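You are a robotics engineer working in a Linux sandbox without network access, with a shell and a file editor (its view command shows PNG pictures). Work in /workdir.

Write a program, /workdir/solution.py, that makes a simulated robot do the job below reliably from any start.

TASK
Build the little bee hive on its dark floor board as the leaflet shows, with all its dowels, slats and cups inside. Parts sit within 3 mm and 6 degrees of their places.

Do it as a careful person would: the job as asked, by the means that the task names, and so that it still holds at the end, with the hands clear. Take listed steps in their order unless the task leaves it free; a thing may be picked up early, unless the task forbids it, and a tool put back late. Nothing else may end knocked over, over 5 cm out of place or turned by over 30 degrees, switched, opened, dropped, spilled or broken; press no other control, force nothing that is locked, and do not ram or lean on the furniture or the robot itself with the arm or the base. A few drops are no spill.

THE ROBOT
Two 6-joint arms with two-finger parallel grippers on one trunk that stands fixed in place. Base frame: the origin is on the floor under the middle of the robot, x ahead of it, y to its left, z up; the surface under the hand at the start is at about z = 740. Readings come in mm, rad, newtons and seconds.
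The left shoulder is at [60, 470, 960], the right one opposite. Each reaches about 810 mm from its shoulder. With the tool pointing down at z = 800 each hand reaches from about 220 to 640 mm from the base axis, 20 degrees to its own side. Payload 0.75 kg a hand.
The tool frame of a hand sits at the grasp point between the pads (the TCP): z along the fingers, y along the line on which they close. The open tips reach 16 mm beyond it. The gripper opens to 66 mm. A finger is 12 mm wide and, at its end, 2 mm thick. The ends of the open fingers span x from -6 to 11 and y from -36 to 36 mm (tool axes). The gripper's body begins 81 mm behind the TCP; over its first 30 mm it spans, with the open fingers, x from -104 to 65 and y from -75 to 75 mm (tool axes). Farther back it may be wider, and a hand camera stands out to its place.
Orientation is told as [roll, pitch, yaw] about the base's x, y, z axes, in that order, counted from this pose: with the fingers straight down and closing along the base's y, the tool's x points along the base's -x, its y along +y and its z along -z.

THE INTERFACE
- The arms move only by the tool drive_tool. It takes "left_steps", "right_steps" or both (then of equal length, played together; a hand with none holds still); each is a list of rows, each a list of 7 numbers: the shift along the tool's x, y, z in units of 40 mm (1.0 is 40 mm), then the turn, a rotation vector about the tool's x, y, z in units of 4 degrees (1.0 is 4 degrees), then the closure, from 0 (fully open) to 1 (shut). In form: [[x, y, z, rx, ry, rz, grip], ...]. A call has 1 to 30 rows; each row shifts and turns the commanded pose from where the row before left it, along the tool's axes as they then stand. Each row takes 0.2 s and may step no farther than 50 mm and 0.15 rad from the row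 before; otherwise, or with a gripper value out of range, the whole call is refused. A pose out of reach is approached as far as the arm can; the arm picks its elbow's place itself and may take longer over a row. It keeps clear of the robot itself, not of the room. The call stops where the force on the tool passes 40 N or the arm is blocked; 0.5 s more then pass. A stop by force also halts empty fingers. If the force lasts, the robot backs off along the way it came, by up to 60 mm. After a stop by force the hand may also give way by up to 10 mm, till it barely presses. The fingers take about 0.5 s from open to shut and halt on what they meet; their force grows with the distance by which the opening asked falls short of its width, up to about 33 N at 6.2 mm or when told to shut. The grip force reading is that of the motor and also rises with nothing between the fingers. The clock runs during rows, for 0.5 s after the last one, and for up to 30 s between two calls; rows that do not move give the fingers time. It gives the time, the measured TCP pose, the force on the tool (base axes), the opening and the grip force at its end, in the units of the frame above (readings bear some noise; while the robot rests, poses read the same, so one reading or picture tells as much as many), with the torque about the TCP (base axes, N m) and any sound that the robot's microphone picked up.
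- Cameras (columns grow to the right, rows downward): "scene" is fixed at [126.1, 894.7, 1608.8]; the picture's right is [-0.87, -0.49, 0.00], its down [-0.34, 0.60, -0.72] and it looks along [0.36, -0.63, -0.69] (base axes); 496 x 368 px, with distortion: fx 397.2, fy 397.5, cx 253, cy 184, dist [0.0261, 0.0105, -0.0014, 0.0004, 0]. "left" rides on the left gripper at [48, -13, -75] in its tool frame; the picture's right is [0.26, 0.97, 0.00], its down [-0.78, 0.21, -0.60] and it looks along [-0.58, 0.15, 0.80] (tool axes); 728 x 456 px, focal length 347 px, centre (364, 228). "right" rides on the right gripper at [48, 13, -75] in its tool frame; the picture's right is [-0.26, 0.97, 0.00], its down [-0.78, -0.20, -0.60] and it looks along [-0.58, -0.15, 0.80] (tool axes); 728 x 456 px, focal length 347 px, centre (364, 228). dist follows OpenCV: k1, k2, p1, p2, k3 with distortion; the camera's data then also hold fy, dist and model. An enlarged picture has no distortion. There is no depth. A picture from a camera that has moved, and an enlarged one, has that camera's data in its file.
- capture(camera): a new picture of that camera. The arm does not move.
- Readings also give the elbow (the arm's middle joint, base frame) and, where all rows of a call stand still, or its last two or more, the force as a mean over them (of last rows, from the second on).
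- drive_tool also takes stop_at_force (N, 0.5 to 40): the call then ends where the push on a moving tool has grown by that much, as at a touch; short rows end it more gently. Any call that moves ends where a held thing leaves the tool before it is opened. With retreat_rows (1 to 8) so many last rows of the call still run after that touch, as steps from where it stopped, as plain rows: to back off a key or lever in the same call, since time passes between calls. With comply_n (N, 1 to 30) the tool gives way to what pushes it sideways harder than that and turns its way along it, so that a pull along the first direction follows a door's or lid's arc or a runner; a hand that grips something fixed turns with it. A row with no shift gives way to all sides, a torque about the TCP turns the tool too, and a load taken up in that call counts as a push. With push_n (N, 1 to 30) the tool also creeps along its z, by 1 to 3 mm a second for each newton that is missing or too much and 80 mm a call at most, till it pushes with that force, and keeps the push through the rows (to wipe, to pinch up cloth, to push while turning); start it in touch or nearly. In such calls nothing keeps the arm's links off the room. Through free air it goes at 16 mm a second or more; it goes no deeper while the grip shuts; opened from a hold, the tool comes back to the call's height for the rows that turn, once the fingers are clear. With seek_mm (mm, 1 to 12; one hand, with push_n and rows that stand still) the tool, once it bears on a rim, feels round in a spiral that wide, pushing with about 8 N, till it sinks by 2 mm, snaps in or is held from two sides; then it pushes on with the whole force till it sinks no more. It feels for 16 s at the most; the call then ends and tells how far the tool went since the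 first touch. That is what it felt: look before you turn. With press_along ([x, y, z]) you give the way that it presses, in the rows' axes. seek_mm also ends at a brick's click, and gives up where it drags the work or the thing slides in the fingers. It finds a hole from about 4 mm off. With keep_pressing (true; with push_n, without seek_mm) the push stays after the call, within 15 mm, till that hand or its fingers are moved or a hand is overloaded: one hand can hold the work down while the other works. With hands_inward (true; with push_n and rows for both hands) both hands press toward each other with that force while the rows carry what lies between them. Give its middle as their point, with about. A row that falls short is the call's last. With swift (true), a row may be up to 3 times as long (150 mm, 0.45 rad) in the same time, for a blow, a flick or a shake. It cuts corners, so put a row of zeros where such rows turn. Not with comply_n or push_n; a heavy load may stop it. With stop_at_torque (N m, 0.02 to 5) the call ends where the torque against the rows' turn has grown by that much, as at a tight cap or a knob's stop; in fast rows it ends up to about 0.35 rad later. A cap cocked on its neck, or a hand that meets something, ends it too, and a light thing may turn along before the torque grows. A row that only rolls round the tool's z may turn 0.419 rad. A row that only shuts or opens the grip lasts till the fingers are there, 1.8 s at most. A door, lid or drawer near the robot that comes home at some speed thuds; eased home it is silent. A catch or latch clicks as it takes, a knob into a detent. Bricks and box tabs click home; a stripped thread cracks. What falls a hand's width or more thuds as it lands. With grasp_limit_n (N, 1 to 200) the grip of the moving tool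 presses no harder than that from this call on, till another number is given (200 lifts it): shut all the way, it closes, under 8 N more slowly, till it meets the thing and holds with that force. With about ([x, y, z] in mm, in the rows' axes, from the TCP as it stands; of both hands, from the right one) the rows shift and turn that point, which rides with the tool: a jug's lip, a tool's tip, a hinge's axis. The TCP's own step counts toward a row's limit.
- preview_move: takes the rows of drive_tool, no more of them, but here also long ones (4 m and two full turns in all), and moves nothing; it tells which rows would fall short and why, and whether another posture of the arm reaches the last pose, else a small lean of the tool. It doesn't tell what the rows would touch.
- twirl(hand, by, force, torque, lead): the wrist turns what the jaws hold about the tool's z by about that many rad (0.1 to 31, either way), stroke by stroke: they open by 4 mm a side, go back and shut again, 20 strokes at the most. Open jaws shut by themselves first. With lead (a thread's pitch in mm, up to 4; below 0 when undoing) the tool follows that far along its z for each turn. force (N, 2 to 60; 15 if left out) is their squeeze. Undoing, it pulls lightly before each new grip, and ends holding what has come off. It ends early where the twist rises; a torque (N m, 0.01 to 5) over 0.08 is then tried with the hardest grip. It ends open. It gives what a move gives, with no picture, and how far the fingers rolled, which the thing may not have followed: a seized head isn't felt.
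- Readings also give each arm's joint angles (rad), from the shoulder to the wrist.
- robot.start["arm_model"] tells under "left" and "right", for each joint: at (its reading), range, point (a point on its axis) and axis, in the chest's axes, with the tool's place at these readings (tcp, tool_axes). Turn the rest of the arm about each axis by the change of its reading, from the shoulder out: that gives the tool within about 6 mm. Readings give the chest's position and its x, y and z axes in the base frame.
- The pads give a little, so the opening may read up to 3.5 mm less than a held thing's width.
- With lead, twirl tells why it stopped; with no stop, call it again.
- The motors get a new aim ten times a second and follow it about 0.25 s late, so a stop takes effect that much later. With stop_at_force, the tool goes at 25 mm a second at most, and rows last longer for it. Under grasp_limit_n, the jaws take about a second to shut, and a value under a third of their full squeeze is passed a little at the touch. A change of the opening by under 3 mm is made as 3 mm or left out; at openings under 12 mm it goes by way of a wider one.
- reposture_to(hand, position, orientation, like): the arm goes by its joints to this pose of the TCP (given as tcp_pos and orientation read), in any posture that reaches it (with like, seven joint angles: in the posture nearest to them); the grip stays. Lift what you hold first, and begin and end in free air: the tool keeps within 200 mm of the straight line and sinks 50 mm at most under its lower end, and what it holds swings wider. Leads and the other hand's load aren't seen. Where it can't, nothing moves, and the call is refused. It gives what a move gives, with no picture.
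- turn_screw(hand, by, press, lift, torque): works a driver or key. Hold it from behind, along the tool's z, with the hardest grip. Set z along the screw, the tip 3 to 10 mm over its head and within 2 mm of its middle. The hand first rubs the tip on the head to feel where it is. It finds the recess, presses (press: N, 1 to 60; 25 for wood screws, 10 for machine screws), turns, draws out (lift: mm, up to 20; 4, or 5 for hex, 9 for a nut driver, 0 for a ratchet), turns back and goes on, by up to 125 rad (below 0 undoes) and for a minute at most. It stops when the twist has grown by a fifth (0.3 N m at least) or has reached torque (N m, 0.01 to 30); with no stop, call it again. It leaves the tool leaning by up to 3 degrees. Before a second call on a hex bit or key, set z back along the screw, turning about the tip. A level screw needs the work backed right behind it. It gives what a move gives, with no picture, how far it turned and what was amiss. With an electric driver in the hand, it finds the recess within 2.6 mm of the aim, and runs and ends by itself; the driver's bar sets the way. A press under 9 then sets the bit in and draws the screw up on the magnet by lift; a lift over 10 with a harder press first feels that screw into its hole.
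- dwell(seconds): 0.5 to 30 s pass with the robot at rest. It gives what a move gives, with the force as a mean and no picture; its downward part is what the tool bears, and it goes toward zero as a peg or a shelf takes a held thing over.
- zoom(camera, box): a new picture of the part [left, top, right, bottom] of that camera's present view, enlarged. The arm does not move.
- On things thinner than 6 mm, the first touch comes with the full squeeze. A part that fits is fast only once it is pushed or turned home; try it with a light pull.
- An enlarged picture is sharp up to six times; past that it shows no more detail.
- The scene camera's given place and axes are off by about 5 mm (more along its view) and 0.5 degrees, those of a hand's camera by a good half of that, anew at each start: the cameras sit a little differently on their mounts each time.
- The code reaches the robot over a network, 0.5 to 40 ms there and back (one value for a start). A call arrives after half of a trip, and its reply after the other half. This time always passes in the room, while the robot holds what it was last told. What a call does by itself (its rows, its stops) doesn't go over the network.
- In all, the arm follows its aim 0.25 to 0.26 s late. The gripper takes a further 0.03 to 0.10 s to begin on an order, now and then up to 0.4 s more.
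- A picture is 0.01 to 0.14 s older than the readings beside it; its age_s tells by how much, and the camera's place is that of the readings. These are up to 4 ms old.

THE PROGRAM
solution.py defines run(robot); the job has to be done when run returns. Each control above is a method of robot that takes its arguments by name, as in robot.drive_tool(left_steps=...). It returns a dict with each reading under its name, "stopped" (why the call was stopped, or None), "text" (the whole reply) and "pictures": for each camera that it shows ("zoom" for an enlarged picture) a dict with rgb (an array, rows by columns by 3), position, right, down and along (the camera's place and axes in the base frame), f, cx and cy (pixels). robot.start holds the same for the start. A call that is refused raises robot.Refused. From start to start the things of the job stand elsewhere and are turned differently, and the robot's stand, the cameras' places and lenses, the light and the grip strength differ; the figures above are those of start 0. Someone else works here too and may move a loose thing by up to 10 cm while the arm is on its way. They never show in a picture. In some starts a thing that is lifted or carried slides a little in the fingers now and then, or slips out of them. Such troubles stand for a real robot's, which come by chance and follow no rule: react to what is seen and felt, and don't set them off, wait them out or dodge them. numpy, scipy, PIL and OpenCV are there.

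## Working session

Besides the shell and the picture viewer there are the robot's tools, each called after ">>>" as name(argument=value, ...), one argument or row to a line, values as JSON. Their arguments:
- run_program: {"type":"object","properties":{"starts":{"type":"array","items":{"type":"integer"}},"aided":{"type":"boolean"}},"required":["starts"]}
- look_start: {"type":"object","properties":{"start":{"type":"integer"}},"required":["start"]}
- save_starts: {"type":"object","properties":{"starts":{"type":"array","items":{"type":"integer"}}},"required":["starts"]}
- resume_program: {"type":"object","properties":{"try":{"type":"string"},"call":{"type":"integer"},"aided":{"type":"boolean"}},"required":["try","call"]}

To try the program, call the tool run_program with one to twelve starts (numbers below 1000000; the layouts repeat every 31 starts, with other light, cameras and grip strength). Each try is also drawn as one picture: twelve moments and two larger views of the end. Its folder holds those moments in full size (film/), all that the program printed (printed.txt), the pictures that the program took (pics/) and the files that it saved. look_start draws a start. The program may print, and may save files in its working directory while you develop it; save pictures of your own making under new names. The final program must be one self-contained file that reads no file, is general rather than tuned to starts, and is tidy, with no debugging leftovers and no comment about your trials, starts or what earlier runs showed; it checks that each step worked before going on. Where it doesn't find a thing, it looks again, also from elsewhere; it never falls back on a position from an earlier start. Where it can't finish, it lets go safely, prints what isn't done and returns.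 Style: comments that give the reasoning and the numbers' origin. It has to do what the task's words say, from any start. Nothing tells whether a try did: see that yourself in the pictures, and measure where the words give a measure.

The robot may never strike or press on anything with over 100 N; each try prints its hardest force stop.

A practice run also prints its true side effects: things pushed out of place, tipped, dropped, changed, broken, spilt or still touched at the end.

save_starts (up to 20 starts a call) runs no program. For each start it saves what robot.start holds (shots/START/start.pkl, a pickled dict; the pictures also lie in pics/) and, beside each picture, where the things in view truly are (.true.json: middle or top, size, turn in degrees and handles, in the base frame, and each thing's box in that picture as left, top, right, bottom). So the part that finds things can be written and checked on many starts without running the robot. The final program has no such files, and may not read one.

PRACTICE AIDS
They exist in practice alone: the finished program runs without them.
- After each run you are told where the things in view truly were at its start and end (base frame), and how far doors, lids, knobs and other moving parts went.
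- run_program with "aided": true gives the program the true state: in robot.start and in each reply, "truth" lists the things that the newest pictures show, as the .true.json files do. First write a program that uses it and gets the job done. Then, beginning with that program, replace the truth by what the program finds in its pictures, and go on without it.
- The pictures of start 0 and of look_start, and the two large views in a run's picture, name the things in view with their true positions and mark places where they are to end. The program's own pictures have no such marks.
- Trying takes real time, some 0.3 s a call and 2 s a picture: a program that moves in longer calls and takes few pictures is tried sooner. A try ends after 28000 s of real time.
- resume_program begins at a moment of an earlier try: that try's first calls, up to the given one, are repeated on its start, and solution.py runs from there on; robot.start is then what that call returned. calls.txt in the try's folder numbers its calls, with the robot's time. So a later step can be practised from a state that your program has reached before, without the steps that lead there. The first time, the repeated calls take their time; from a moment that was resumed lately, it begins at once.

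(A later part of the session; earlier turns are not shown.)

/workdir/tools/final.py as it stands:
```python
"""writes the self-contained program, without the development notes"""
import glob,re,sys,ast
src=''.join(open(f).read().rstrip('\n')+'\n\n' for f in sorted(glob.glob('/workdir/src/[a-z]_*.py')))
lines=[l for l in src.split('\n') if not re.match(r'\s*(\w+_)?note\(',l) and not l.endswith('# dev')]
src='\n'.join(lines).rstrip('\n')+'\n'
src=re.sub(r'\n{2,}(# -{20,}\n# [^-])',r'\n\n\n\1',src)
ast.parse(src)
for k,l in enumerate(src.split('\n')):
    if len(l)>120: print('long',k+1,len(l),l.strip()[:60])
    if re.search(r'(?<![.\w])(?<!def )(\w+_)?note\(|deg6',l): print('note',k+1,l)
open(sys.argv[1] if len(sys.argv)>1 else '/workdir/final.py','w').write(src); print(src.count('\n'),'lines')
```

```bash
cd /workdir && sed -n 960,1380p final.py
```

```text
class Arm:
    """Moves one arm, in terms of where its tool truly is.

    The motors are aimed past the wanted angles by what the joints will lag: the sag under the
    arm's weight, and the friction against the way each joint turns.
    """

    WANDER = spread(0.45, 0.13)         # what the offsets of base and joints leave unexplained

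    def __init__(self, robot, belief, hand):
        self.robot, self.belief, self.hand, s = robot, belief, hand, SIDE[hand]
        self.base = Frame(belief, None, shoulder(hand), spread([12, 4, 1.5], [0.3, 0.3, 0]))
        self.links = Links(belief, self.base, hand)
        self.tool = Frame(belief, self.links, np.eye(4), self.WANDER)
        mount = pose(rot(2, rad(90 + 14.85 * s)) @ rot(0, rad(-36.65)), (48.3, 12.6 * s, -74.9))
        self.camera = Frame(belief, self.tool, mount, spread([2, 2, 5], 0.3))
        self.tips = Part(belief, "fingers", self.tool, np.eye(4), spread(0, 0))
        self.held, self.how, self.grip, self.lag, self.open_view = None, None, 0.0, Lag(hand), None
        self.note(robot.start)
        self.restart(spread(1.5, 0.15))

    def restart(self, sigma):
        """Starts counting the commanded pose anew: the arm hangs under it by its sag."""
        self.wanted, self.way = self.q, np.zeros(6, int)
        self.aim = chain(self.hand, self.q - self.terms(self.q) @ self.lag.x)[0]
        self.lag.stray(self.aim, sigma)

    @property
    def aligned(self):
        """Whether pictures have told how far the wrist's readings are off."""
        return self.belief.P[self.links.index, self.links.index].diagonal().max() < rad(1) ** 2

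    def note(self, reply):
        """Takes in the readings.  The joint angles come in coarse steps, so the pose refines them."""
        h = self.hand
        q = np.delete(reply[h + "_joint angles"], 2)
        read = pose(Rotation.from_euler("xyz", reply[h + "_orientation"]).as_matrix() @ DOWN, reply[h + "_tcp_pos"])
        noise = spread(0.1, 0.05)
        J = joint_jacobian(h, q) / noise[:, None]
        miss = between(shoulder(h) @ chain(h, q)[0], read) / noise
        self.q = q + np.linalg.solve(J.T @ J + np.eye(6) / 0.001 ** 2, J.T @ miss)
        self.gap, self.force = reply[h + "_finger_gap"], np.array(reply[h + "_wrist_force"])
        self.suppose(self.q)

    def suppose(self, q):
        """Sets the frames to these readings.  What wanders is forgotten over about half a rad."""
        if self.links.q is not None:
            self.belief.fade(self.tool, np.exp(-2 * norm(q - self.links.q)), self.WANDER)
        self.links.q = q

    def joints_for(self, T):
        """The readings at which the tool truly is at T."""
        return solve(self.hand, inv(self.base.T) @ T @ inv(self.tool.local)) - self.links.local

    def tool_at(self, q):
        return self.base.T @ chain(self.hand, q + self.links.local)[0] @ self.tool.local

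    def terms(self, q, push=0):
        if self.held:
            return self.lag.terms(q, self.way, self.how.kg * GRAVITY - push, apply(self.held.local, (0, 0, 20)))
        return self.lag.terms(q, self.way, np.zeros(3) - push, (TIP_X, 0, TIP_Z))

    def drive(self, aims, stride):
        """Sends the motors through these joint angles, one to a row (0.2 s) of stride mm at most."""
        rows = []
        for q in np.clip(aims, *STOPS):
            step = between(self.aim, chain(self.hand, q)[0])
            pieces = int(max(norm(step[:3]) / stride, norm(step[3:]) / 0.145)) + 1      # a row may turn 0.15 rad
            for _ in range(pieces):
                before, self.aim = self.aim, moved(self.aim, step / pieces)
                rows.append([*map(float, untwist(inv(before) @ self.aim) / spread(40, 4)), self.grip])
        self.lag.stray(self.aim, Lag.DRIFT * np.sqrt(len(rows)))
        for k in range(0, len(rows), 30):
            self.send(rows[k:k + 30])

    def send(self, rows):
        try:
            reply = self.robot.drive_tool(**{self.hand + "_steps": rows})
        except self.robot.Refused as refusal:
            self.restart(spread(1.5, 0.15))
            raise Trouble("a move of the %s arm was refused: %s" % (self.hand, refusal))
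        self.note(reply)
        if reply["stopped"] or "out of reach" in reply["text"]:       # either one changes the commanded pose
            self.restart(spread(6, 0.7))
            raise Trouble("the %s arm was stopped: %s" % (self.hand, reply["stopped"] or "out of reach"))

    def follow(self, path, push=0, onward=False, stride=48):
        """Moves through these readings, one to a row, while the hand presses with the force push.
        With onward it carries on from where the last move was to end, not from where it did, and so
        leaves joints alone that needn't turn."""
        self.lag.forget_rest(np.exp(-2 * norm(path[-1] - self.wanted)))
        last, aims = self.wanted if onward else self.q, []
        for q in path:
            turning = np.abs(q - last) > rad(0.1)
            self.way = np.where(turning, np.sign(q - last), self.way).astype(int)
            last = np.where(turning, q, last)
            aims.append(q - self.terms(q, push) @ self.lag.x)
        self.wanted = path[-1]
        self.drive(aims, stride)

    def fly(self, path, onward=False, stride=48):
        """Moves through free air, and learns from where it ends.  A joint that hardly turned may have
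        stuck anywhere within its friction, and one that ended fast hasn't settled."""
        steps = np.diff([self.q, *path], axis=0)
        self.follow(path, 0, onward, stride)
        idle = steps[-3:].sum(0) * self.way < rad(0.7)
        doubt = rad(0.06) + idle * rad([0.2, 0.5, 0.4, 0.15, 0.1, 0.25]) + 0.04 * np.abs(steps[-1])
        self.aim = self.lag.learn(self.aim, self.wanted, self.terms(self.wanted), self.q - self.wanted, doubt)

    def rows_between(self, a, b, pace):
        """Readings on a straight line from a to b, about pace mm of the hand's way apart, eased."""
        step = joint_jacobian(self.hand, (a + b) / 2) @ (b - a)
        count = int(max(norm(step[:3]), 300 * norm(step[3:]), 200 * np.abs(b - a).max()) / pace) + 1
        s = np.linspace(0, 1, count + 1 + (count > 2))[1:]
        return a + (0.5 * s + 0.25 - 0.25 * np.cos(np.pi * s))[:, None] * (b - a)

    def line(self, start, end, pace):
        """Readings that take the tool on a straight line between two poses, about pace mm apart."""
        step = between(start, end)
        count = int(max(norm(step[:3]), 150 * norm(step[3:])) / pace) + 1
        path = self.joints_for(np.array([moved(start, step * k / count) for k in range(1, count + 1)]))
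        if slack(path).min() < -0.17 or np.abs(path[0] - self.q).max() > 1:
            raise Trouble("the %s arm can't reach there" % self.hand)
        return path

    def go(self, T, pace=15):
        """Goes straight to T.  The aims get no big jump, which would set a stretched arm swinging."""
        self.fly(self.line(self.tool.T, T, pace), stride=1.3 * pace)

    def approach(self, T):
        """Comes to T from a little above, to about a mm.  Small steps
        stick, so every joint turns by a degree or more, the way it will turn on going farther down;
        the others' ways are picked so that the hand comes in as steeply as it can."""
        q = self.joints_for(T)
        down = q - self.joints_for(shift(z=12) @ T)
        ways = np.array(list(itertools.product((-1, 1), repeat=6)))
        ways = ways[((ways * down > 0) | (np.abs(down) < rad(0.3))).all(1)]
        steps = ways * np.maximum(np.abs(down), rad([0.8, 0.8, 0.8, 1.3, 1.3, 1.3]))
        motion = steps @ joint_jacobian(self.hand, q)[:3].T
        step = steps[np.argmin(norm(motion[:, :2], axis=1) + 0.5 * motion[:, 2] - 0.3 * ways @ self.way)]
        self.fly(q - np.array([1, 1, 0.6, 0.25, 0])[:, None] * step)

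    def polar(self, inward, radius, z, tilt):
        """A tool pose by its angle from straight ahead (degrees, toward the other arm) and its tilt."""
        heading = rad(inward) * SIDE[self.hand]
        return pose(pointing(heading, rad(tilt)), apply(shoulder(self.hand) @ turn(2, heading), (radius, 0, z - 960)))

    def ask_gap(self, gap):
        self.grip = float(np.clip(1 - gap / FULL_GAP, 0, 1))

    def set_grip(self, gap):
        self.ask_gap(gap)
        self.send([[0] * 6 + [self.grip]])

    def picture(self, masked=True):
        """A view from the hand's camera.  It is up to 0.14 s old, so the arm first comes to rest."""
        time.sleep(0.3)
        view = View(self.robot.capture(camera=self.hand)["pictures"][self.hand], self)
        for piece in fingers(self.gap) if masked else ():
            view.paint_robot(apply(inv(self.camera.local), piece), view.f / 110)
        if masked and self.gap > FULL_GAP - 2:
            self.open_view = view       # tells what the open fingers hide
        return view

    def find_mount(self):
        """The camera sits some mm off its told place; its own view of the fingers tells how."""
        for gap in (FULL_GAP, 30, 12, FULL_GAP):
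            self.set_grip(gap)
            self.tips.shape = finger_edges(self.gap)
            fit = Fit(self.picture(masked=False), [self.tips])
            if fit.quality()[0] > 0.6:
                fit.accept()


# ---------------------------------------------------------------------------------------------
# The bench: both arms, and the things found on the table
# ---------------------------------------------------------------------------------------------

# What there is to find, big things first: they set the arms right and hide less than they show.
THINGS = dict(nest=1, brood=1, lid=1, honey=1, floor=1, tray=1, leaflet=1, slat=3, rest=1, plate=1, cup=2,
              bung=1, dowel=6)
# Turns and shifts after which a part looks much the same, and that its marks have to tell apart.
QUARTERS, SLIDES = turn(2, rad([0, 90, 180, 270])), np.array([0, -10, 10, -20, 20])
LOOK_ALIKE = dict(nest=QUARTERS, brood=QUARTERS, honey=QUARTERS, floor=QUARTERS, lid=QUARTERS[:2],
                  tray=QUARTERS[::2], plate=QUARTERS[::2], slat=shift(x=SLIDES), rest=shift(y=SLIDES))
REST_H = 12.0


class Bench:
    def __init__(self, robot):
        self.robot, self.belief, self.parts, self.area = robot, Belief(), [], None
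        self.decoys = []        # places where something looked like a small part, but only from afar
        self.arms = {hand: Arm(robot, self.belief, hand) for hand in SIDE}
        self.rng = np.random.default_rng(1)

    def all(self, kind):
        return [part for part in self.parts if part.kind == kind]

    def relief(self, without=(), hands=()):
        return Relief(pieces_of(part for part in self.parts if part not in without)
                      + [apply(arm.tool.T, piece) for arm in hands for piece in BODY + fingers(arm.gap)])

    def outside(self, points):
        """How far points lie outside the area that is known to be table."""
        return (points[:, :2] @ self.area[:, :2].T + self.area[:, 2]).max(1)

    def lay(self, part, T):
        """Takes a part to rest at T, to within about 2 mm at its ends; less in height if it rests flat
        on the table."""
        flat = any((np.abs((T - shift(z=TABLE) @ stance)[2, 2:]) < [0.07, 2]).all() for stance in part.shape.stances)
        yaw, up = 160 / np.ptp(part.shape.points, axis=0).max(), 0.15 if flat else 0.8
        self.belief.put(part, None, T, spread(0, 0))
        self.belief.loosen(part, spread([2, 2, 1.5 * up], [yaw * up, yaw * up, yaw]), part.centre)

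    def expected(self, part, view, extra=0):
        """How many points of the part's edges the view should show; a mark counts so much extra."""
        back = inv(view.T)
        edges = Edges(view, part, {p: back @ p.T for p in [part, *self.parts]}, 6)
        return len(edges.uv) + extra * edges.marks.sum()

    def evidence(self, part, views):
        """Fits the part in the four views that show most of it.  Gives the share of its edges that was
        found, and the number of points found less those missed: of its marks, and of all."""
        counts = np.array([self.expected(part, view, 10 * (part.kind == "slat")) for view in views])
        found, expected, marks = 0.0, 0, 0.0
        for k in np.argsort(-counts)[:4]:
            if counts[k] >= max(10, 0.15 * counts.max()):
                fit = Fit(views[k], [part], self.parts, 6000)
                (share, n), (mark_share, mark_n) = fit.quality(), fit.quality(marks=True)
                found, expected, marks = found + share * n, expected + n, marks + (2 * mark_share - 1) * mark_n
                if share > (0.7 if part.shape.big else 0.55):
                    fit.accept()
        return found / max(expected, 15), marks, 2 * found - expected

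    def confirm(self, kind, poses, views, sigma, former, fallen, sure):
        """Takes up a part near the one of these poses that the edges bear out best, if they do.  In doubt
        it stands, and is turned as it was before.  To be sure of it takes many points, not just a good share."""
        before, best, small = self.belief.save(), None, fallen and SHAPES[kind].topples
        least = 0.6 if not small and (fallen or former is not None) else 0.5
        for T in poses:
            self.belief.restore(before)
            part = Part(self.belief, kind, None, T, spread(0, 0))
            self.belief.loosen(part, sigma, part.centre)
            share, merit, balance = self.evidence(part, views)
            if small:
                merit += balance - 8 * part.toppled
            elif former is not None:
                merit += 20 * part.T[:3, 0] @ former[:3, 0]
            if share > least and (balance > 35 or not sure) and (best is None or merit > best[0]):
                best = merit, part, self.belief.save()
        self.belief.restore(best[2] if best else before)
        if best:
            self.parts.append(best[1])
            return best[1]

    def hunt(self, kind, views, wanted, level=None, former=None, fallen=False, sure=False):
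        """Looks in these views for so many more parts of a kind; gives those that it found.  One that
        has fallen may have toppled, lie on other things, or lean on those up to 30 mm high.  It is sought
        first near its former pose, and to be sure, only there."""
        relief, shape, found = self.relief(), SHAPES[kind], []

        def way(T):
            return 0 if former is None else norm(((T - former) @ [*shape.middle, 1])[..., :2], axis=-1)

        def allowed(T):
            reach = np.minimum(*(norm(T[:, :2, 3] - shoulder(hand)[:2, 3], axis=1) for hand in SIDE))
            free = np.abs(relief.headroom(T, shape.cloud, 0) + 14) < 18 if fallen else (
                relief.height(T[:, :3, 3], 5) < T[:, 2, 3] + 2)
            if self.area is not None:
                free &= self.outside(T[:, :3, 3]) < 120
            middle = apply(T, [shape.middle])[:, 0]
            for decoy in [] if sure else self.decoys:
                free &= norm(middle - decoy, axis=1) > 25
            return (reach < 900) & (T[:, 0, 3] > 150) & (sure * way(T) < 40) & free

        level = level or TABLE + REST_H * (kind == "slat" and not fallen)
        stances = shift(z=level) @ np.array(shape.stances if fallen else [np.eye(4)])
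        palettes = [Palette(view, self.parts, self.rng) for view in views]
        aligned, least = views[0].arm.aligned, 0.25
        if kind == "rest":      # it has the table's colour, but lies under the three slats
            slats = np.array([slat.T for slat in self.all("slat")])
            guesses = [(1, upright(*slats[:, :2, 3].mean(0), TABLE, yaw_of(slats[0])))] if len(slats) == 3 else []
        elif aligned:
            guesses = candidates(shape, stances, palettes, allowed, 2 * wanted + 2 + 2 * fallen, self.rng)
            guesses.sort(key=lambda guess: way(guess[1]) / 250 - guess[0])
            least += 0.04 * len(views)
        else:                   # as yet the views don't agree with one another: each makes its own guess
            guesses = [guess for p in palettes for guess in candidates(shape, stances, [p], allowed, 1, self.rng)]
            guesses = sorted(guesses, key=lambda guess: -guess[0])[:4]
        off = 2 + np.ptp(shape.cloud[:, :2], axis=0).mean() / 20 + 15 * (not aligned)
        for score, T in guesses:
            if len(found) < wanted and (kind == "rest" or score > least and allowed(T[None])[0]):
                poses = T @ LOOK_ALIKE.get(kind, QUARTERS[:1])
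                sigma = spread([off, off, 0.1], [0.1, 0.1, 2 if kind == "rest" else 6])
                uneven = fallen and relief.height(apply(T, shape.cloud), int(off)).max() > TABLE
                if len(stances) > 1:        # colours tell where a small part is, but not how it lies
                    spots = upright(*apply(T, shape.middle)[:2], 0, rad(np.arange(0, 360, 30)))
                    poses = [spot @ stance for stance in stances
                             for spot in (spots[:1] if shape.barrels and abs(stance[2, 2]) > 0.9 else spots)]
                    sigma = spread([5, 5, 3], 10) if uneven else spread([5, 5, 0.2], [0.3, 0.3, 10])
                elif uneven:
                    poses, sigma = relief.settle(T, shape) @ inv(T) @ poses, spread([off, off, 3], [2.5, 2.5, 6])
                if part := self.confirm(kind, poses, views, sigma, former, fallen, sure):
                    found.append(part)
                    relief = self.relief()
        return found

    def align(self, views):
        """Sets the arms right by the big parts, clearest views first.  True fits find 80 to 95 % of
        the edges; one that takes the inside of a wall for its outside finds about half."""
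        big = [part for part in self.parts if part.shape.big]
        counts = np.array([[self.expected(part, view) for part in big] + [0] for view in views])
        for k in np.argsort(-counts.max(1)):
            parts = [part for part, count in zip(big, counts[k]) if count > 70]
            while parts:
                fit = Fit(views[k], parts, self.parts, 6000)
                good = [part for part in parts if fit.quality(part)[0] > 0.72]
                if good == parts:
                    fit.accept()
                    break
                parts = good

    def missing(self):
        return {kind: count - len(self.all(kind)) for kind, count in THINGS.items() if count > len(self.all(kind))}

    def take_stock(self, views):
        """Finds what is missing, and gives that.  First each arm is set right by a big part on its own side."""
        known = len(self.parts)
        for hand, arm in self.arms.items():
            own = [view for view in views if view.arm is arm]
            for kind in ("nest", "brood", "honey", "lid")[::-SIDE[hand]]:
                if own and not arm.aligned and not self.all(kind):
                    self.hunt(kind, own, 1)
                    self.align(own)
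        for kind, count in self.missing().items():
            self.hunt(kind, views, count)
            if self.area is not None and kind in self.missing():        # the work has begun
                self.hunt(kind, views, self.missing()[kind], fallen=True)
            if kind == "floor":
                self.align(views)
        for arm in self.arms.values():
            arm.suppose(arm.q)
        for part in self.parts[known:]:
            self.belief.loosen(part, spread([0.7, 0.7, 0], [0, 0, 0.3]), part.centre)
        return self.parts[known:]

    def find_area(self, views):
        """The table is known to be there between the things on it and up to its front edge, which is
        the nearest line along which all views show a strong change of colour."""
        corners = np.vstack(pieces_of(self.parts))[:, :2]
        front, ys = corners[:, 0].min(), np.percentile(corners[:, 1], (2, 98))
        lines = grid(front - 200, front + 10, -250, 450, TABLE, TABLE, 5).reshape(141, -1, 3)
        change, seen = 0, 1
        for view in views:
            uv, depth = view.project(apply(inv(view.T), lines))
            shown, colours = view.free(uv) & (depth > 50), view.colours(uv)
            step, level = contrast(colours[:, :-4], colours[:, 4:])
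            shown = shown[:, :-4] & shown[:, 4:]
            change, seen = change + (np.minimum(step / level, 0.4) * shown).sum(0), seen + shown.sum(0)
        edge = min(lines[0, 1:-3, 0][change / seen > 0.7 * max(change / seen)].max(), front)
        self.area = ConvexHull(np.vstack([corners, [(edge, y) for y in ys]])).equations


# ---------------------------------------------------------------------------------------------
# Planning: which hand takes a part how, where it sets it down on the way, and the arm's route
# ---------------------------------------------------------------------------------------------

def filled(corners, pitch):
    """Points about pitch apart throughout the convex hull of the corners, the corners among them."""
    s = np.linspace(0, 1, 25)[:, None, None, None]
    points = np.vstack([corners, (s * corners + (1 - s) * corners[:, None]).reshape(-1, 3)])
    return np.vstack([corners, points[np.unique(np.round(points / pitch), axis=0, return_index=True)[1]]])


def shell(corners, pitch):
    """Points on the faces of a block."""
    points = grid(*np.c_[corners.min(0), corners.max(0)].ravel(), pitch)
    return points[((points == corners.min(0)) | (points == corners.max(0))).any(1)]


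FINGER_CLOUD = np.vstack([filled(FINGER[0], 6), filled(FINGER[1], 16)])
BODY_CLOUD = np.vstack([shell(corners, 20) for corners in BODY])


def finger_cloud(gap):
    return np.vstack([(FINGER_CLOUD + [0, gap / 2, 0]) * [1, k, 1] for k in (-1, 1)])


def hand_cloud(arm):
    """Points all over the hand and under what it holds, in the tool frame."""
    held = [apply(arm.held.local, arm.held.shape.cloud)] if arm.held else []
    return np.vstack([finger_cloud(arm.gap), BODY_CLOUD, *held])


TILTS = rad([-20, -10, 0, 10, 20, 28, 35, 41, 46, 50, 54])


class Handling:
    """How a kind of part is taken.

    The fingers close level, across a width, at one of the places (x, y and the heading of the
    tool's tilt), and their lowest corner stays at one of the heights lows; the pads bear on the part
    inset mm from their tips.  The part looks the same in so many turns about its upright axis.
    """

    def __init__(self, kind, width, places, lows, inset, turns, kg=0.0):
        self.width, self.opening, self.kg = width, width + 14, kg
        self.turns, self.fingers = turn(2, np.arange(turns) * 2 * np.pi / turns), finger_cloud(self.opening)
        x, y, heading, cost, tilt, low = np.array([(*place, tilt, low) for place in places for tilt in TILTS
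                                                   for low in lows]).T
        R = pointing(heading, tilt)
        G = pose(R, np.c_[x, y, 0 * x] - R @ [TIP_X, 0, TIP_Z - inset])
        G[:, 2, 3] += low - apply(G, FINGER[0])[..., 2].min(1)
        alone = Relief([piece + [500, 0, TABLE] for piece in SHAPES[kind].pieces])
        fits = alone.headroom(shift(500, 0, TABLE) @ G, BODY_CLOUD, 4) > 4
        # Tilted a little, the camera gets the best look under the fingers; a deep grasp holds best.
        self.grasps, self.costs = G[fits], (cost + ((tilt - 0.25) / 0.6) ** 2 + (low - min(lows)) / 2)[fits]


class Righting:
    """How a toppled part is taken: across its y (or x), at the height z on its axis, from any side round
```

```bash
cd /workdir && sed -n 1380,1900p final.py
```

```text
    """How a toppled part is taken: across its y (or x), at the height z on its axis, from any side round
    about and as deeply as the table allows.  The tool can tilt by 40 degrees one way and by 50 the
    other before it meets the table, so a leg can turn the part by a quarter."""

    turns, kg = np.eye(4)[None], 0.0

    def __init__(self, width, z, insets, alike, across=0):
        self.width, self.opening, self.fingers, self.alike = width, width + 14, finger_cloud(width + 14), alike
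        heading, tilt, inset = np.array(list(itertools.product((0, np.pi), rad(range(0, 360, 10)), insets))).T
        self.grasps = pose(pointing(heading + rad(across), tilt), z * UP) @ shift(-TIP_X, 0, inset - TIP_Z)
        self.costs = (max(insets) - inset) / 2


def walls(at, quarters, costs=(0, 0, 0, 0), nearer=(0, 22)):
    """Places on walls this far from the middle, counted from the one at the back.  A place nearer
    to the hand than the wall's middle gains reach, but the weight then twists the pads."""
    return [(at * np.cos(a) - d * np.cos(heading), at * np.sin(a) - d * np.sin(heading), heading, costs[k] + d / 6)
            for k in quarters for a in [k * np.pi / 2] for heading in (a - np.pi / 2, a + np.pi / 2) for d in nearer]


MIDDLE, AROUND = [(0, 0, 0, 0)], 24
HANDLING = {kind: Handling(kind, *how) for kind, how in dict(
    nest=(20, walls(70, range(4), (1, 0, 1, 0)), [NEST_H - 24], 14, 1, 0.3),    # notched walls hold less well
    brood=(20, walls(70, range(4)), [BROOD_H - 24], 14, 1, 0.25),
    honey=(20, walls(70, range(4)), [HONEY_H - 24], 14, 1, 0.3),
    lid=(17, walls(50, (0,)), [LID_TOP + 2.5], 8, 2, 0.26),
    plate=(5, walls(0, (0,), nearer=(0,)), [41], 4, 1),
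    slat=(12, [(x, 0, 0, abs(x) / 40) for x in (0, -20, -35)], [2.5], 4, 2),
    dowel=(10, MIDDLE, [18], 5, AROUND),
    cup=(28, MIDDLE, [12, 15, 18], 6, AROUND),      # tilted fingers have little room in the honey box
    bung=(24, MIDDLE, [17], 5, AROUND)).items()}
SPINS = HANDLING["dowel"].turns
RIGHTING = dict(dowel=[Righting(10, 15, (4, 1.5), np.vstack([SPINS, SPINS @ shift(z=30) @ turn(0, np.pi)]))],
                cup=[Righting(28, 14, (7,), SPINS)], bung=[Righting(24, 21, (6, 2), SPINS)],
                plate=[Righting(40, 25, (5, 1.5, -1.5), SPINS[:1]), Righting(5, 40, (6,), SPINS[:1], across=90)])
RELAY_COST = 4.0
LEVER = 80.0            # a box's turn counts by how far it moves the dowels, which are about this far out


def awkwardness(arm, hand, T, relief, lift, daring=False):
    """For tool poses, how near they come to the arm's limits and to things; inf if too near.
    With daring, a pose that leaves next to no room only costs as much as three relays."""
    near = (norm(T[:, :3, 3] - HAND * T[:, :3, 2] - arm.base.T[:3, 3], axis=1) < 610) & (T[:, 2, 2] < -0.3)
    room = np.full(len(T), -1.0)
    room[near] = np.minimum(*(slack(arm.joints_for(shift(z=z) @ T[near])) for z in (0, lift)))
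    cost = np.where(room > 0.02, 3 * np.maximum(1 - room / 0.35, 0) ** 2, np.inf)
    cost += 30 * T[:, 2, 1] ** 2        # the fingers should close level
    tight = 3 * RELAY_COST if daring else np.inf
    limits = [(hand, 2, 0.5, tight), (BODY_CLOUD, 10, 5, tight), (hand, 7, 0.5, 1.5), (BODY_CLOUD, 20, 18, 1.5)]
    for cloud, margin, least, penalty in [(hand, 0, -1, np.inf), (BODY_CLOUD, 4, 1, np.inf)] * daring + limits:
        left = np.flatnonzero(np.isfinite(cost))
        cost[left[relief.headroom(T[left], cloud, margin) < least]] += penalty
    return cost


class Stances:
    """What each hold (a hand and a grasp) costs with the part at each of some poses, at the best
    of the turns that look the same."""

    def __init__(self, arms, how, poses, relief, lift=30, holds=True, daring=False):
        self.poses = poses[:, None] @ how.turns
        costs = np.full((*self.poses.shape[:2], len(arms), len(how.grasps)), np.inf)
        for k, tried in enumerate(np.broadcast_to(holds, costs[0, 0].size).reshape(len(arms), -1)):
            T = self.poses[:, :, None] @ how.grasps[tried]
            cost = awkwardness(arms[k], how.fingers, T.reshape(-1, 4, 4), relief, lift, daring)
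            costs[:, :, k, tried] = cost.reshape(T.shape[:3]) + how.costs[tried]
        costs = costs.reshape(*self.poses.shape[:2], -1)
        self.turn, self.cost = costs.argmin(1), costs.min(1)

    def pose(self, place, hold):
        return self.poses[place, self.turn[place, hold]]


class Leg:
    """One pick and place: the hand, the tool's pose on the part, and the part's pose at the end."""

    def __init__(self, arm, how, grasp, end, final, cost):
        self.arm, self.how, self.grasp, self.end, self.final, self.cost = arm, how, grasp, end, final, cost


def free_spots(bench, part, relief):
    """Poses at which the part would stand free on the table, and a cost for those with little room."""
    how, corners = HANDLING[part.kind], np.vstack(part.shape.pieces)
    size = np.ptp(corners[:, :2], axis=0).min()
    spots = grid(200, 750, -650, 750, TABLE, TABLE, 12 if size > 100 else 24)
    spots = spots[bench.outside(spots) < -35]
    spots = spots[relief.height(spots, int(size / 2) + 8) == TABLE]
    yaws = yaw_of(bench.all("floor")[0].T) + np.arange(AROUND // len(how.turns)) * 2 * np.pi / AROUND
    T = (pose(p=spots)[:, None] @ turn(2, yaws)).reshape(-1, 4, 4)
    foot = grid(*np.c_[corners.min(0), corners.max(0)][:2].ravel(), 0, 0, 12)
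    T = T[relief.headroom(T, foot, 10) >= 0]
    # Where few turns fit, a pose is rare and comes first; among the rest, chance thins them out.
    _, spot, fits = np.unique(T[:, :2, 3], axis=0, return_inverse=True, return_counts=True)
    T = T[np.argsort(fits[spot.ravel()] * bench.rng.random(len(T)))]
    return T, np.where(relief.headroom(T, foot, 22) >= 0, 0, 1.5)


def plan_leg(bench, part, goal, lift, relays=2, chance=0):
    """The first leg of the cheapest way to bring the part to the goal.  Chance adds up to so
    much to the cost of each hold, so that one that has failed isn't tried over and over."""
    arms, how, relief = list(bench.arms.values()), HANDLING[part.kind], bench.relief([part])
    start = Stances(arms, how, part.T[None], relief, daring=True)
    start.cost += chance * bench.rng.random(start.cost.shape)
    end = Stances(arms, how, goal[None], relief, lift, daring=True)
    to_go, via = end.cost[0], np.full(end.cost.shape[1], -1)
    for count in range(1, relays + 1):
        if (start.cost[0] + to_go).min() <= count * RELAY_COST + 3 * count - 2 + start.cost.min() + end.cost.min():
            break
        holds = np.isfinite(start.cost[0]) | np.isfinite(end.cost[0]) | (count > 1)
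        spots, tight = (x[:300000 // len(how.turns) // holds.sum()] for x in free_spots(bench, part, relief))
        if len(spots):
            spots, to_go, via = Stances(arms, how, spots, relief, holds=holds), end.cost[0], 0 * via - 1
            for _ in range(count):
                onward = spots.cost + (RELAY_COST + tight + (spots.cost + to_go).min(1))[:, None]
                via = np.where(onward.min(0) < to_go, onward.argmin(0), via)
                to_go = np.minimum(onward.min(0), to_go)
    hold = np.argmin(start.cost[0] + to_go)
    cost = start.cost[0, hold] + to_go[hold]
    if not np.isfinite(cost):
        raise Trouble("no hand can bring the %s to its place" % part.kind)
    # The grasp is told on the part as it is known, so the end is turned back by as much.
    spin = inv(part.T) @ start.pose(0, hold)
    there = end.pose(0, hold) if via[hold] < 0 else spots.pose(via[hold], hold)
    arm, grasp = divmod(hold, len(how.grasps))
    return Leg(arms[arm], how, spin @ how.grasps[grasp], there @ inv(spin), via[hold] < 0, cost)


def plan_righting(bench, part, how, chance):
    """The first leg of the cheapest way to stand a toppled part up, if there is a way, and the one of the
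    part's look-alike poses that it starts from.  On the way it may be laid down twice, in any stance."""
    arms, relief, rng = list(bench.arms.values()), bench.relief([part]), bench.rng
    start, spots = Stances(arms, how, part.T @ how.alike, relief, daring=True), free_spots(bench, part, relief)[0]
    if np.isfinite(start.cost).any() and len(spots):
        spots = rng.choice(spots, 1500) @ turn(2, rng.uniform(0, 7, 1500)) @ rng.choice(part.shape.stances, 1500)
        extra = np.where(relief.headroom(spots, part.shape.cloud, 15) > -1, 0, np.inf)
        extra += norm(spots[:, :3, 3] - part.T[:3, 3], axis=1) / 200
        costs = Stances(arms, how, spots, relief).cost + extra[:, None]
        to_go = np.where(lean_of(spots) < 0.1, 0, np.inf)[:, None]
        for _ in range(2):
            to_go = np.minimum(to_go, RELAY_COST + (costs + (costs + to_go).min(0)).min(1, keepdims=True))
        total = start.cost.min(0) + chance * rng.random(costs.shape[1]) + costs + to_go
        spot, hold = np.unravel_index(total.argmin(), total.shape)
        if np.isfinite(total.min()):
            arm, grasp = divmod(hold, len(how.grasps))
            leg = Leg(arms[arm], how, how.grasps[grasp], spots[spot], False, total.min())
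            return leg, start.pose(start.cost[:, hold].argmin(), hold)


def misfits(boxes, floor):
    """How each box stands against the floor board: x, y, and its turn in mm at LEVER from its middle."""
    T = inv(floor.T) @ np.array([box.T for box in boxes])
    return np.c_[T[:, :2, 3], LEVER * yaw_of(T)]


def lacking(boxes, floor, ways):
    """How far the first box should go along each way.  Those on it ride along and may go too far,
    which matters most toward the back: no hand reaches round to push from there."""
    lack = -misfits(boxes, floor) @ ways.T / (ways * ways).sum(-1)
    return lack[0] - (lack[0] - lack.min(0)) * np.where(ways[..., 0] > 0.5, 0.5, 0.15)


def plan_nudge(bench, boxes, floor):
    """The best push of the shut fingertips on a side of the first box, if one is worth while.  Gives
    the arm and, in the box's frame, the tool's pose at the touch and the way that the box will go."""
    side, along, swing, tilt = np.array(list(itertools.product(
        rad([0, 90, 180, 270]), range(-60, 61, 20), rad(range(-60, 61, 12)), rad(range(20, 75, 10))))).T
    # Pushed off its middle, a box turns too: its friction acts about 90 mm out.
    box, ways = boxes[0], np.c_[np.cos(side), np.sin(side), -along * LEVER / 90 ** 2]
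    gain = lacking(boxes, floor, ways) * norm(ways, axis=1)
    R, corners = pointing(swing, tilt), np.vstack(fingers(0))
    ahead = R[:, 0] @ corners.T
    leads = ahead.max(1) > ahead[:, corners[:, 2] < TIP_Z].max(1) + 6       # only the very tips may touch
    tip = (R @ corners[ahead.argmax(1), :, None])[..., 0]
    face = turn(2, side) @ shift(-80, along, box.shape.blocks[0, :, 2].mean())
    good = np.flatnonzero(leads & (gain > 1.1))
    near = box.T @ (face @ shift(x=-5) @ pose(R, -tip))[good]
    options = [(cost + abs(swing[k]) - 3 * gain[k], k, arm) for arm in bench.arms.values()
               for k, cost in zip(good, awkwardness(arm, finger_cloud(0), near, bench.relief(), 30)) if cost < np.inf]
    if options:
        _, k, arm = min(options, key=lambda option: option[0])
        return arm, face[k] @ pose(R[k], -tip[k]), ways[k]


def route(arm, goal, relief):
    """Joint angles to pass on the way to the goal's: straight, or by way of poses farther up and in."""
    cloud = hand_cloud(arm)

    def retreats(q):
        T = arm.tool_at(q)
        out = (T[:3, 3] - arm.base.T[:3, 3]) * [1, 1, 0]
        moves = [up * UP - back * out / norm(out) for up in (30, 70, 120, 180, 250) for back in (0, 50, 120, 200)
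                 if norm(out) - back > 230]
        found = arm.joints_for(pose(p=np.reshape(moves, (-1, 3))) @ T)
        return [q, *found[(slack(found) > 0) & (np.abs(found - q).max(1) < 1.3)]]

    def length(a, b):
        return norm((b - a) * [450, 450, 300, 150, 150, 100])

    def risk(a, b):
        """Grows with the way that is spent within 25 mm of something, or so low that a box that has
        been moved could be met, or with the part leaning; it is inf if the way touches something."""
        T = arm.tool_at(np.linspace(a, b, int(length(a, b) / 12) + 2))
        if relief.headroom(T[1:-1], cloud, 5).min(initial=9) < 1:
            return np.inf
        lean = lean_of(T @ arm.held.local) - lean_of(T[[0, -1]] @ arm.held.local).max() if arm.held else 0
        low = TABLE + NEST_H + 10 - apply(T, cloud)[..., 2].min(1)
        return length(a, b) * np.mean(np.clip(25 - relief.headroom(T, cloud, 25), 0, 40) / 2 + np.clip(low, 0, 10) / 4
                                      + 8 * np.maximum(lean - 0.15, 0))

    firsts = [(length(arm.q, q) + risk(arm.q, q), q) for q in retreats(arm.q)]
    lasts = [(length(q, goal) + risk(q, goal), q) for q in retreats(goal)]
    best, way = np.inf, None
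    for least, a, b in sorted(((c + d + length(a, b), a, b) for c, a in firsts for d, b in lasts), key=lambda w: w[0]):
        if least < best and (cost := least + risk(a, b)) < best:
            best, way = cost, [a, b, goal]
    if way is None:
        raise Trouble("there is no free way for the %s arm" % arm.hand)
    return way


def vantages(bench, arm, parts, at, distance, hands=()):
    """Tool poses from which the open hand's camera looks at a point, with their costs: how many mm
    of doubt a picture would leave of the parts' places, and a little for the arm's way.  With no
    parts given, the steepest views are best: in those, things hide one another least."""
    out = at - arm.base.T[:3, 3]
    heading, tilt, side, row = np.array(list(itertools.product(
        np.arctan2(out[1], out[0]) + rad([-45, 0, 45]), rad(range(-25, 55, 15)), rad([-30, 0, 30]), (-0.45, -0.15)))).T
    R = rot(2, heading) @ rot(1, -tilt) @ rot(0, side) @ DOWN
    ahead = np.c_[0 * row, row, 1 + 0 * row] * (distance / np.hypot(1, row))[:, None]       # in the upper half
    T = pose(R, at - (R @ apply(arm.camera.local, ahead)[..., None])[..., 0])
    q, cloud = arm.joints_for(T), np.vstack([finger_cloud(FULL_GAP), BODY_CLOUD])
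    good = (slack(q) > 0.08) & (bench.relief(hands=hands).headroom(T, cloud, 20) > 20)
    near = {p: p.T for p in bench.parts if p in parts or norm(p.T[:3, 3] - at) < 250}

    def doubt(part, T):
        back, size = inv(T @ arm.camera.local), np.ptp(part.shape.points, axis=0).max() / 2
        e = Edges(arm.open_view, part, {p: back @ near[p] for p in near}, 8)
        J = e.slope(back @ near[part]) / e.noise[:, None]
        return np.sqrt(inv(J.T @ J / 4 + np.diag(spread(3, 3) ** -2)).diagonal() @ [1, 1, 4, size ** 2, size ** 2, 0])

    def slant(T):
        return norm((T @ arm.camera.local)[:2, 3] - at[:2]) / distance

    return [((sum(doubt(part, T) for part in parts) or 4 * slant(T)) + 0.1 * norm(q - arm.q), T)
            for T, q in zip(T[good], q[good])]


# ---------------------------------------------------------------------------------------------
# Skills: look, travel, pick up and set down
# ---------------------------------------------------------------------------------------------

PARKED = (-50, 240, 1080, 0)


class Worker(Bench):
    working = None          # the arm whose turn it is

    def other(self, arm):
        return next(other for other in self.arms.values() if other is not arm)

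    def travel(self, arm, T):
        goal = arm.joints_for(T)
        if slack(goal) < -0.01:
            raise Trouble("the %s arm can't reach there" % arm.hand)
        path = [arm.q]
        for q in route(arm, goal, self.relief([arm.held], [self.other(arm)])):
            if np.abs(q - path[-1]).max() > 1e-6:
                path += list(arm.rows_between(path[-1], q, 30 if arm.held else 42))
        arm.fly(path[1:] or path)

    def park(self, arm):
        if norm(arm.tool.T[:3, 3] - arm.polar(*PARKED)[:3, 3]) > 80:
            self.travel(arm, arm.polar(*PARKED))

    def take_turn(self, arm):
        """Only one arm works at a time; the other waits beside the table."""
        self.working = arm
        self.park(self.other(arm))

    def free_hand(self, arm):
        """Opens the empty hand fully, where there is room for that."""
        self.rise(arm, 6)
        arm.set_grip(FULL_GAP)

    def look_round(self, again=True):
        """Looks over the whole table with both hands for what is missing; again, from other places."""
        views, aside, z = [], again * self.rng.uniform(5, 20), 1070 - again * self.rng.uniform(20, 50)
        for arm in self.arms.values():
            self.take_turn(arm)
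            self.free_hand(arm)
            for k, inward in enumerate((58, 32, 5, -22)):
                for radius, tilt in ((240, -22), (370, -8), (505, 5))[::(-1) ** k]:
                    T = arm.polar(inward - aside, radius + 30 * (k == 0), z, tilt + 8 * (k == 0))
                    if slack(arm.joints_for(T)) > 0 and self.relief().headroom(T[None], hand_cloud(arm), 20) > 20:
                        self.travel(arm, T)
                        views.append(arm.picture())
        for part in self.take_stock(views):
            if self.area is not None and not self.examine(part):
                self.parts.remove(part)
        return views

    def survey(self):
        for arm in self.arms.values():
            self.travel(arm, arm.polar(-22, 240, 1070, -22))
            arm.find_mount()
        views = self.look_round(again=False)
        for _ in range(2):
            if self.missing():
                views += self.look_round()
        if not self.all("floor"):
            raise Trouble("the floor board can't be found")
        self.find_area(views)

    def in_view(self, view):
        back, shown = inv(view.T), []
        for part in self.parts:
            uv, depth = view.project(apply(back @ part.T, part.shape.points[::7]))
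            if (((uv > 0) & (uv < view.size)).all(1) & (depth > 20) & (depth < 450)).any():
                shown.append(part)
        return shown

    def match(self, view, skip=()):
        """Corrects the belief by a view.  Gives, for each part that should show, the share of its
        edges that were found and their number.  Parts that don't fit have no say."""
        shown = self.in_view(view)
        parts, seen = [p for p in shown if p.kind != "leaflet" and p not in skip], {}
        while parts:
            fit = Fit(view, parts, shown)
            seen.update({part: fit.quality(part) for part in parts})
            good = [part for part in parts if seen[part][0] > 0.5 and seen[part][1] > 5]
            if all(seen[part][1] <= 5 for part in parts if part not in good):
                fit.accept()
                break
            parts = good
        return seen

    def look(self, arm, skip=()):
        """Takes a picture and matches it.  A part that plainly isn't there is noted as lost."""
        def share_of(parts, seen):
            shares, counts = np.array([(0.6, 10), *(seen[part] for part in parts if part in seen)]).T
            return shares @ counts / counts.sum()

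        view, floor = arm.picture(), self.all("floor")[0]
        hive, standing = [p for p in self.parts if p.built], [p for p in self.parts if p is not arm.held]
        before = self.belief.save()
        seen = self.match(view, skip)
        # Where little fits, the arm may be farther off than usual, or the hive have been pushed along.
        if doubted := next((parts for parts in (hive, standing) if share_of(parts, seen) < 0.55), None):
            after = self.belief.save()
            self.belief.restore(before)
            self.belief.loosen(arm.tool, spread(2.5, 0.8))
            self.belief.loosen(floor, spread([6, 6, 0], [0, 0, 2.5]) * (doubted is hive))
            again = self.match(view, skip)
            if share_of(doubted, again) > 0.62:
                seen = again
            else:
                self.belief.restore(after)
        for part, (share, count) in seen.items():
            if part is not arm.held and not part.built and count > 25:
                part.lost = share < (0.55 if part.lost else 0.35)
        floor.lost = share_of(hive, seen) < (0.65 if floor.lost else 0.4)
        return view, seen

    def refit(self, view, part, sigma, about=None):
        """Allows that the part has moved by about sigma, and keeps that only if its edges bear it out."""
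        before = self.belief.save()
        self.belief.loosen(part, sigma, about)
        fit = Fit(view, [part], self.in_view(view), 6000)
        share, count = fit.quality()
        if share > 0.55 and count > 10:
            fit.accept()
            return share
        self.belief.restore(before)
        return 0

    def look_in_hand(self, arm, give):
        """Looks at the held part, which may have given by so many mm, and at what lies round it.
        Where hardly any of it shows, it is taken to be as it was."""
        part, pads = arm.held, arm.tool.T @ shift(z=8)
        self.belief.loosen(part, give * spread([1, 0.1, 1], [0.3, 2, 0.3]), pads)
        view, seen = self.look(arm)
        share, count = seen.get(part, (0, 0))
        if share < 0.6 and not self.refit(view, part, spread([4, 0.3, 4], [1, 8, 1]), pads) and count > 30:
            raise Trouble("the %s isn't in the hand as it was taken" % part.kind)

    def rise(self, arm, clear=12):
        """Goes straight up till what the hand holds is clear of all that is near, or it could open."""
        cloud = np.vstack([hand_cloud(arm), *(finger_cloud(gap) for gap in (45, FULL_GAP) if not arm.held)])
        up = clear - self.relief([arm.held]).headroom(arm.tool.T[None], cloud, 5)[0]
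        if up > 0:
            arm.go(shift(z=up) @ arm.tool.T, 10)

    def go_to_see(self, parts, at, distance, seen_from=()):
        """Takes a hand to where it sees the parts round a point best, and not from where they have
        been seen.  The hand at work is liked better than the one that is parked."""
        eyes = np.reshape([view.T[:3, 3] for view in seen_from] + [[0, 0, 0]], (-1, 3))

        def stale(camera):
            return 5 * np.exp(-(norm(eyes - camera[:3, 3], axis=1).min() / 140) ** 2)

        for arms in ([self.working], self.arms.values()):
            options = [(cost + stale(T @ arm.camera.local), arm, T)
                       for arm in arms for cost, T in vantages(self, arm, parts, at, distance)]
            if options:
                _, arm, T = min(options, key=lambda option: option[0])
                self.take_turn(arm)
                self.free_hand(arm)
                self.travel(arm, T)
                return arm
        raise Trouble("no hand can get a look at the work")

    def locate(self, part, sign, views, sure=False):
        """Hunts in these views for the part, which is known by sign, as if its place had been forgotten.
        A loose one is sought on the table and on the tops of what stands near.  Tells if it was found."""
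        known, before, former = self.parts, self.belief.save(), sign.T
        self.parts = [p for p in known if p is not part and not (p.built and part.built)]
        near = [p for p in self.parts if p.shape.blocks.size and norm((p.T - former)[:2, 3]) < 200]
        levels = {TABLE} | {2 * round(apply(p.T, p.shape.pieces[0])[:, 2].max() / 2) for p in near}
        for z in [former[2, 3]] if part.built else sorted(levels):
            if found := [p.T for p in self.hunt(sign.kind, views, 1, z, former, not part.built, sure)]:
                break
        self.belief.restore(before)
        self.parts = known
        if found:
            self.lay(part, found[0] @ inv(former) @ part.T)
            part.lost = False
        return bool(found)

    def examine(self, part):
        """From afar, grain and shadows can pass for a small part, and how it lies is hard to tell.  So it
        is found once more from close by; tells whether it was."""
        if part.shape.topples and not part.built:
            at, views = part.centre[:3, 3], []
            with contextlib.suppress(Trouble):      # it may lie where no hand gets that close
                for _ in range(2):
                    views.append(self.look(self.go_to_see([part], at, 170, views), [part])[0])
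            if not (views and self.locate(part, part, views, sure=True)):
                self.decoys.append(at)
                part.lost = True
        return not part.lost

    def search(self, part, anew=False):
        """Finds a lost part, or finds any part anew.  The hive is known by its topmost big part."""
        group = [p for p in self.parts if p.built] if part.built else [part]
        sign = max(group, key=lambda p: (p.shape.big, p.T[2, 3]))
        former, views, self.decoys = sign.T, [], []
        for offset in [(0, 0, 0), (0, 0, 0), *ring(130, 0, 5)]:
            try:
                arm = self.go_to_see([], apply(former, sign.shape.middle) + offset, 330, views)
            except Trouble:
                continue
            views.append(self.look(arm)[0])
            if not (part.lost or anew or self.decoys):
                return
            for _ in range(3 * (len(views) > 1)):
                if not self.locate(part, sign, views):
                    break
                if self.examine(part):
                    return
            if len(views) > 1 and not (part.lost or self.decoys):
                return
        if part.built:
            raise Trouble("the hive can't be found")
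        self.parts.remove(part)
        self.look_round()

    def take_hold(self, part, leg):
        """Closes the fingers on the part; gives the twist by which they missed the planned grasp."""
        arm, how = leg.arm, leg.how

        def tool(z=0):
            """So high over the grasp; if the part leans, along the faces that the fingers will bear on."""
            T = part.T @ leg.grasp
            return pose(p=z * (UP - T[2, 1] * T[:3, 1])) @ T

        self.take_turn(arm)
        arm.ask_gap(how.opening)
        clear = np.vstack(pieces_of([part]))[:, 2].max() + 6 - apply(tool(), FINGER[0])[:, 2].min()
        hovers = np.array([tool(clear + up) @ shift(z=-back)        # the best view first
                           for up, back in ((15, 30), (30, 15), (30, 0), (15, 0), (0, 0))])
        self.travel(arm, hovers[np.argmax(np.minimum(slack(arm.joints_for(hovers)), 0.02))])
        view, seen = self.look(arm)
        part.lost = seen.get(part, (0,))[0] < 0.55 and not self.refit(
            view, part, spread([4, 4, 0.3], [0.3, 0.3, 4]), part.centre)
        if any(p.lost for p in self.parts):
            raise Trouble("something isn't where it was")
        arm.go(tool(clear + 12), 20)
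        amiss = np.zeros(3)         # a miss tends to repeat, so a new try is aimed off against it
        for attempt in range(4):
            for _ in range(3):
                arm.approach(tool(clear))
                off = between(tool(clear), arm.tool.T)
                if norm(off[:2]) < 2.5:
                    break
            arm.fly(arm.line(tool(clear), pose(p=-amiss) @ tool(), 7), onward=True)
            if attempt == 0:
                self.look(arm)
            off = between(tool(), arm.tool.T)
            if part.lost:
                raise Trouble("the %s isn't between the fingers" % part.kind)
            if norm(off[:2]) < 2.5 and abs(off[2]) < 2.2:
                break
            amiss = np.clip(amiss + 0.7 * off[:3], -3, 3) * (off[2] < 6)        # unless it stood on something
            arm.go(tool(clear))
        else:
            raise Trouble("the fingers don't get down round the %s" % part.kind)
        off = untwist(inv(arm.tool.T) @ tool())
        arm.set_grip(0)
        if abs(arm.gap - how.width + 1) > 3:
            part.lost = True
            raise Trouble("the fingers missed the %s" % part.kind)
        return off

    def pick(self, part, leg):
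        arm, off = leg.arm, self.take_hold(part, leg)
        self.belief.put(part, arm.tool, twist(off * [1, 0, 1, 0, 1, 0]) @ inv(leg.grasp), spread(0, 0))
        self.belief.loosen(part, spread([0.5, 0.3, 0.7], [0.6, 0.5, 0.6]), arm.tool.T @ shift(z=8))
        arm.held, arm.how = part, leg.how
        arm.go(shift(z=30) @ arm.tool.T, 10)
        self.look_in_hand(arm, 0.8)
```

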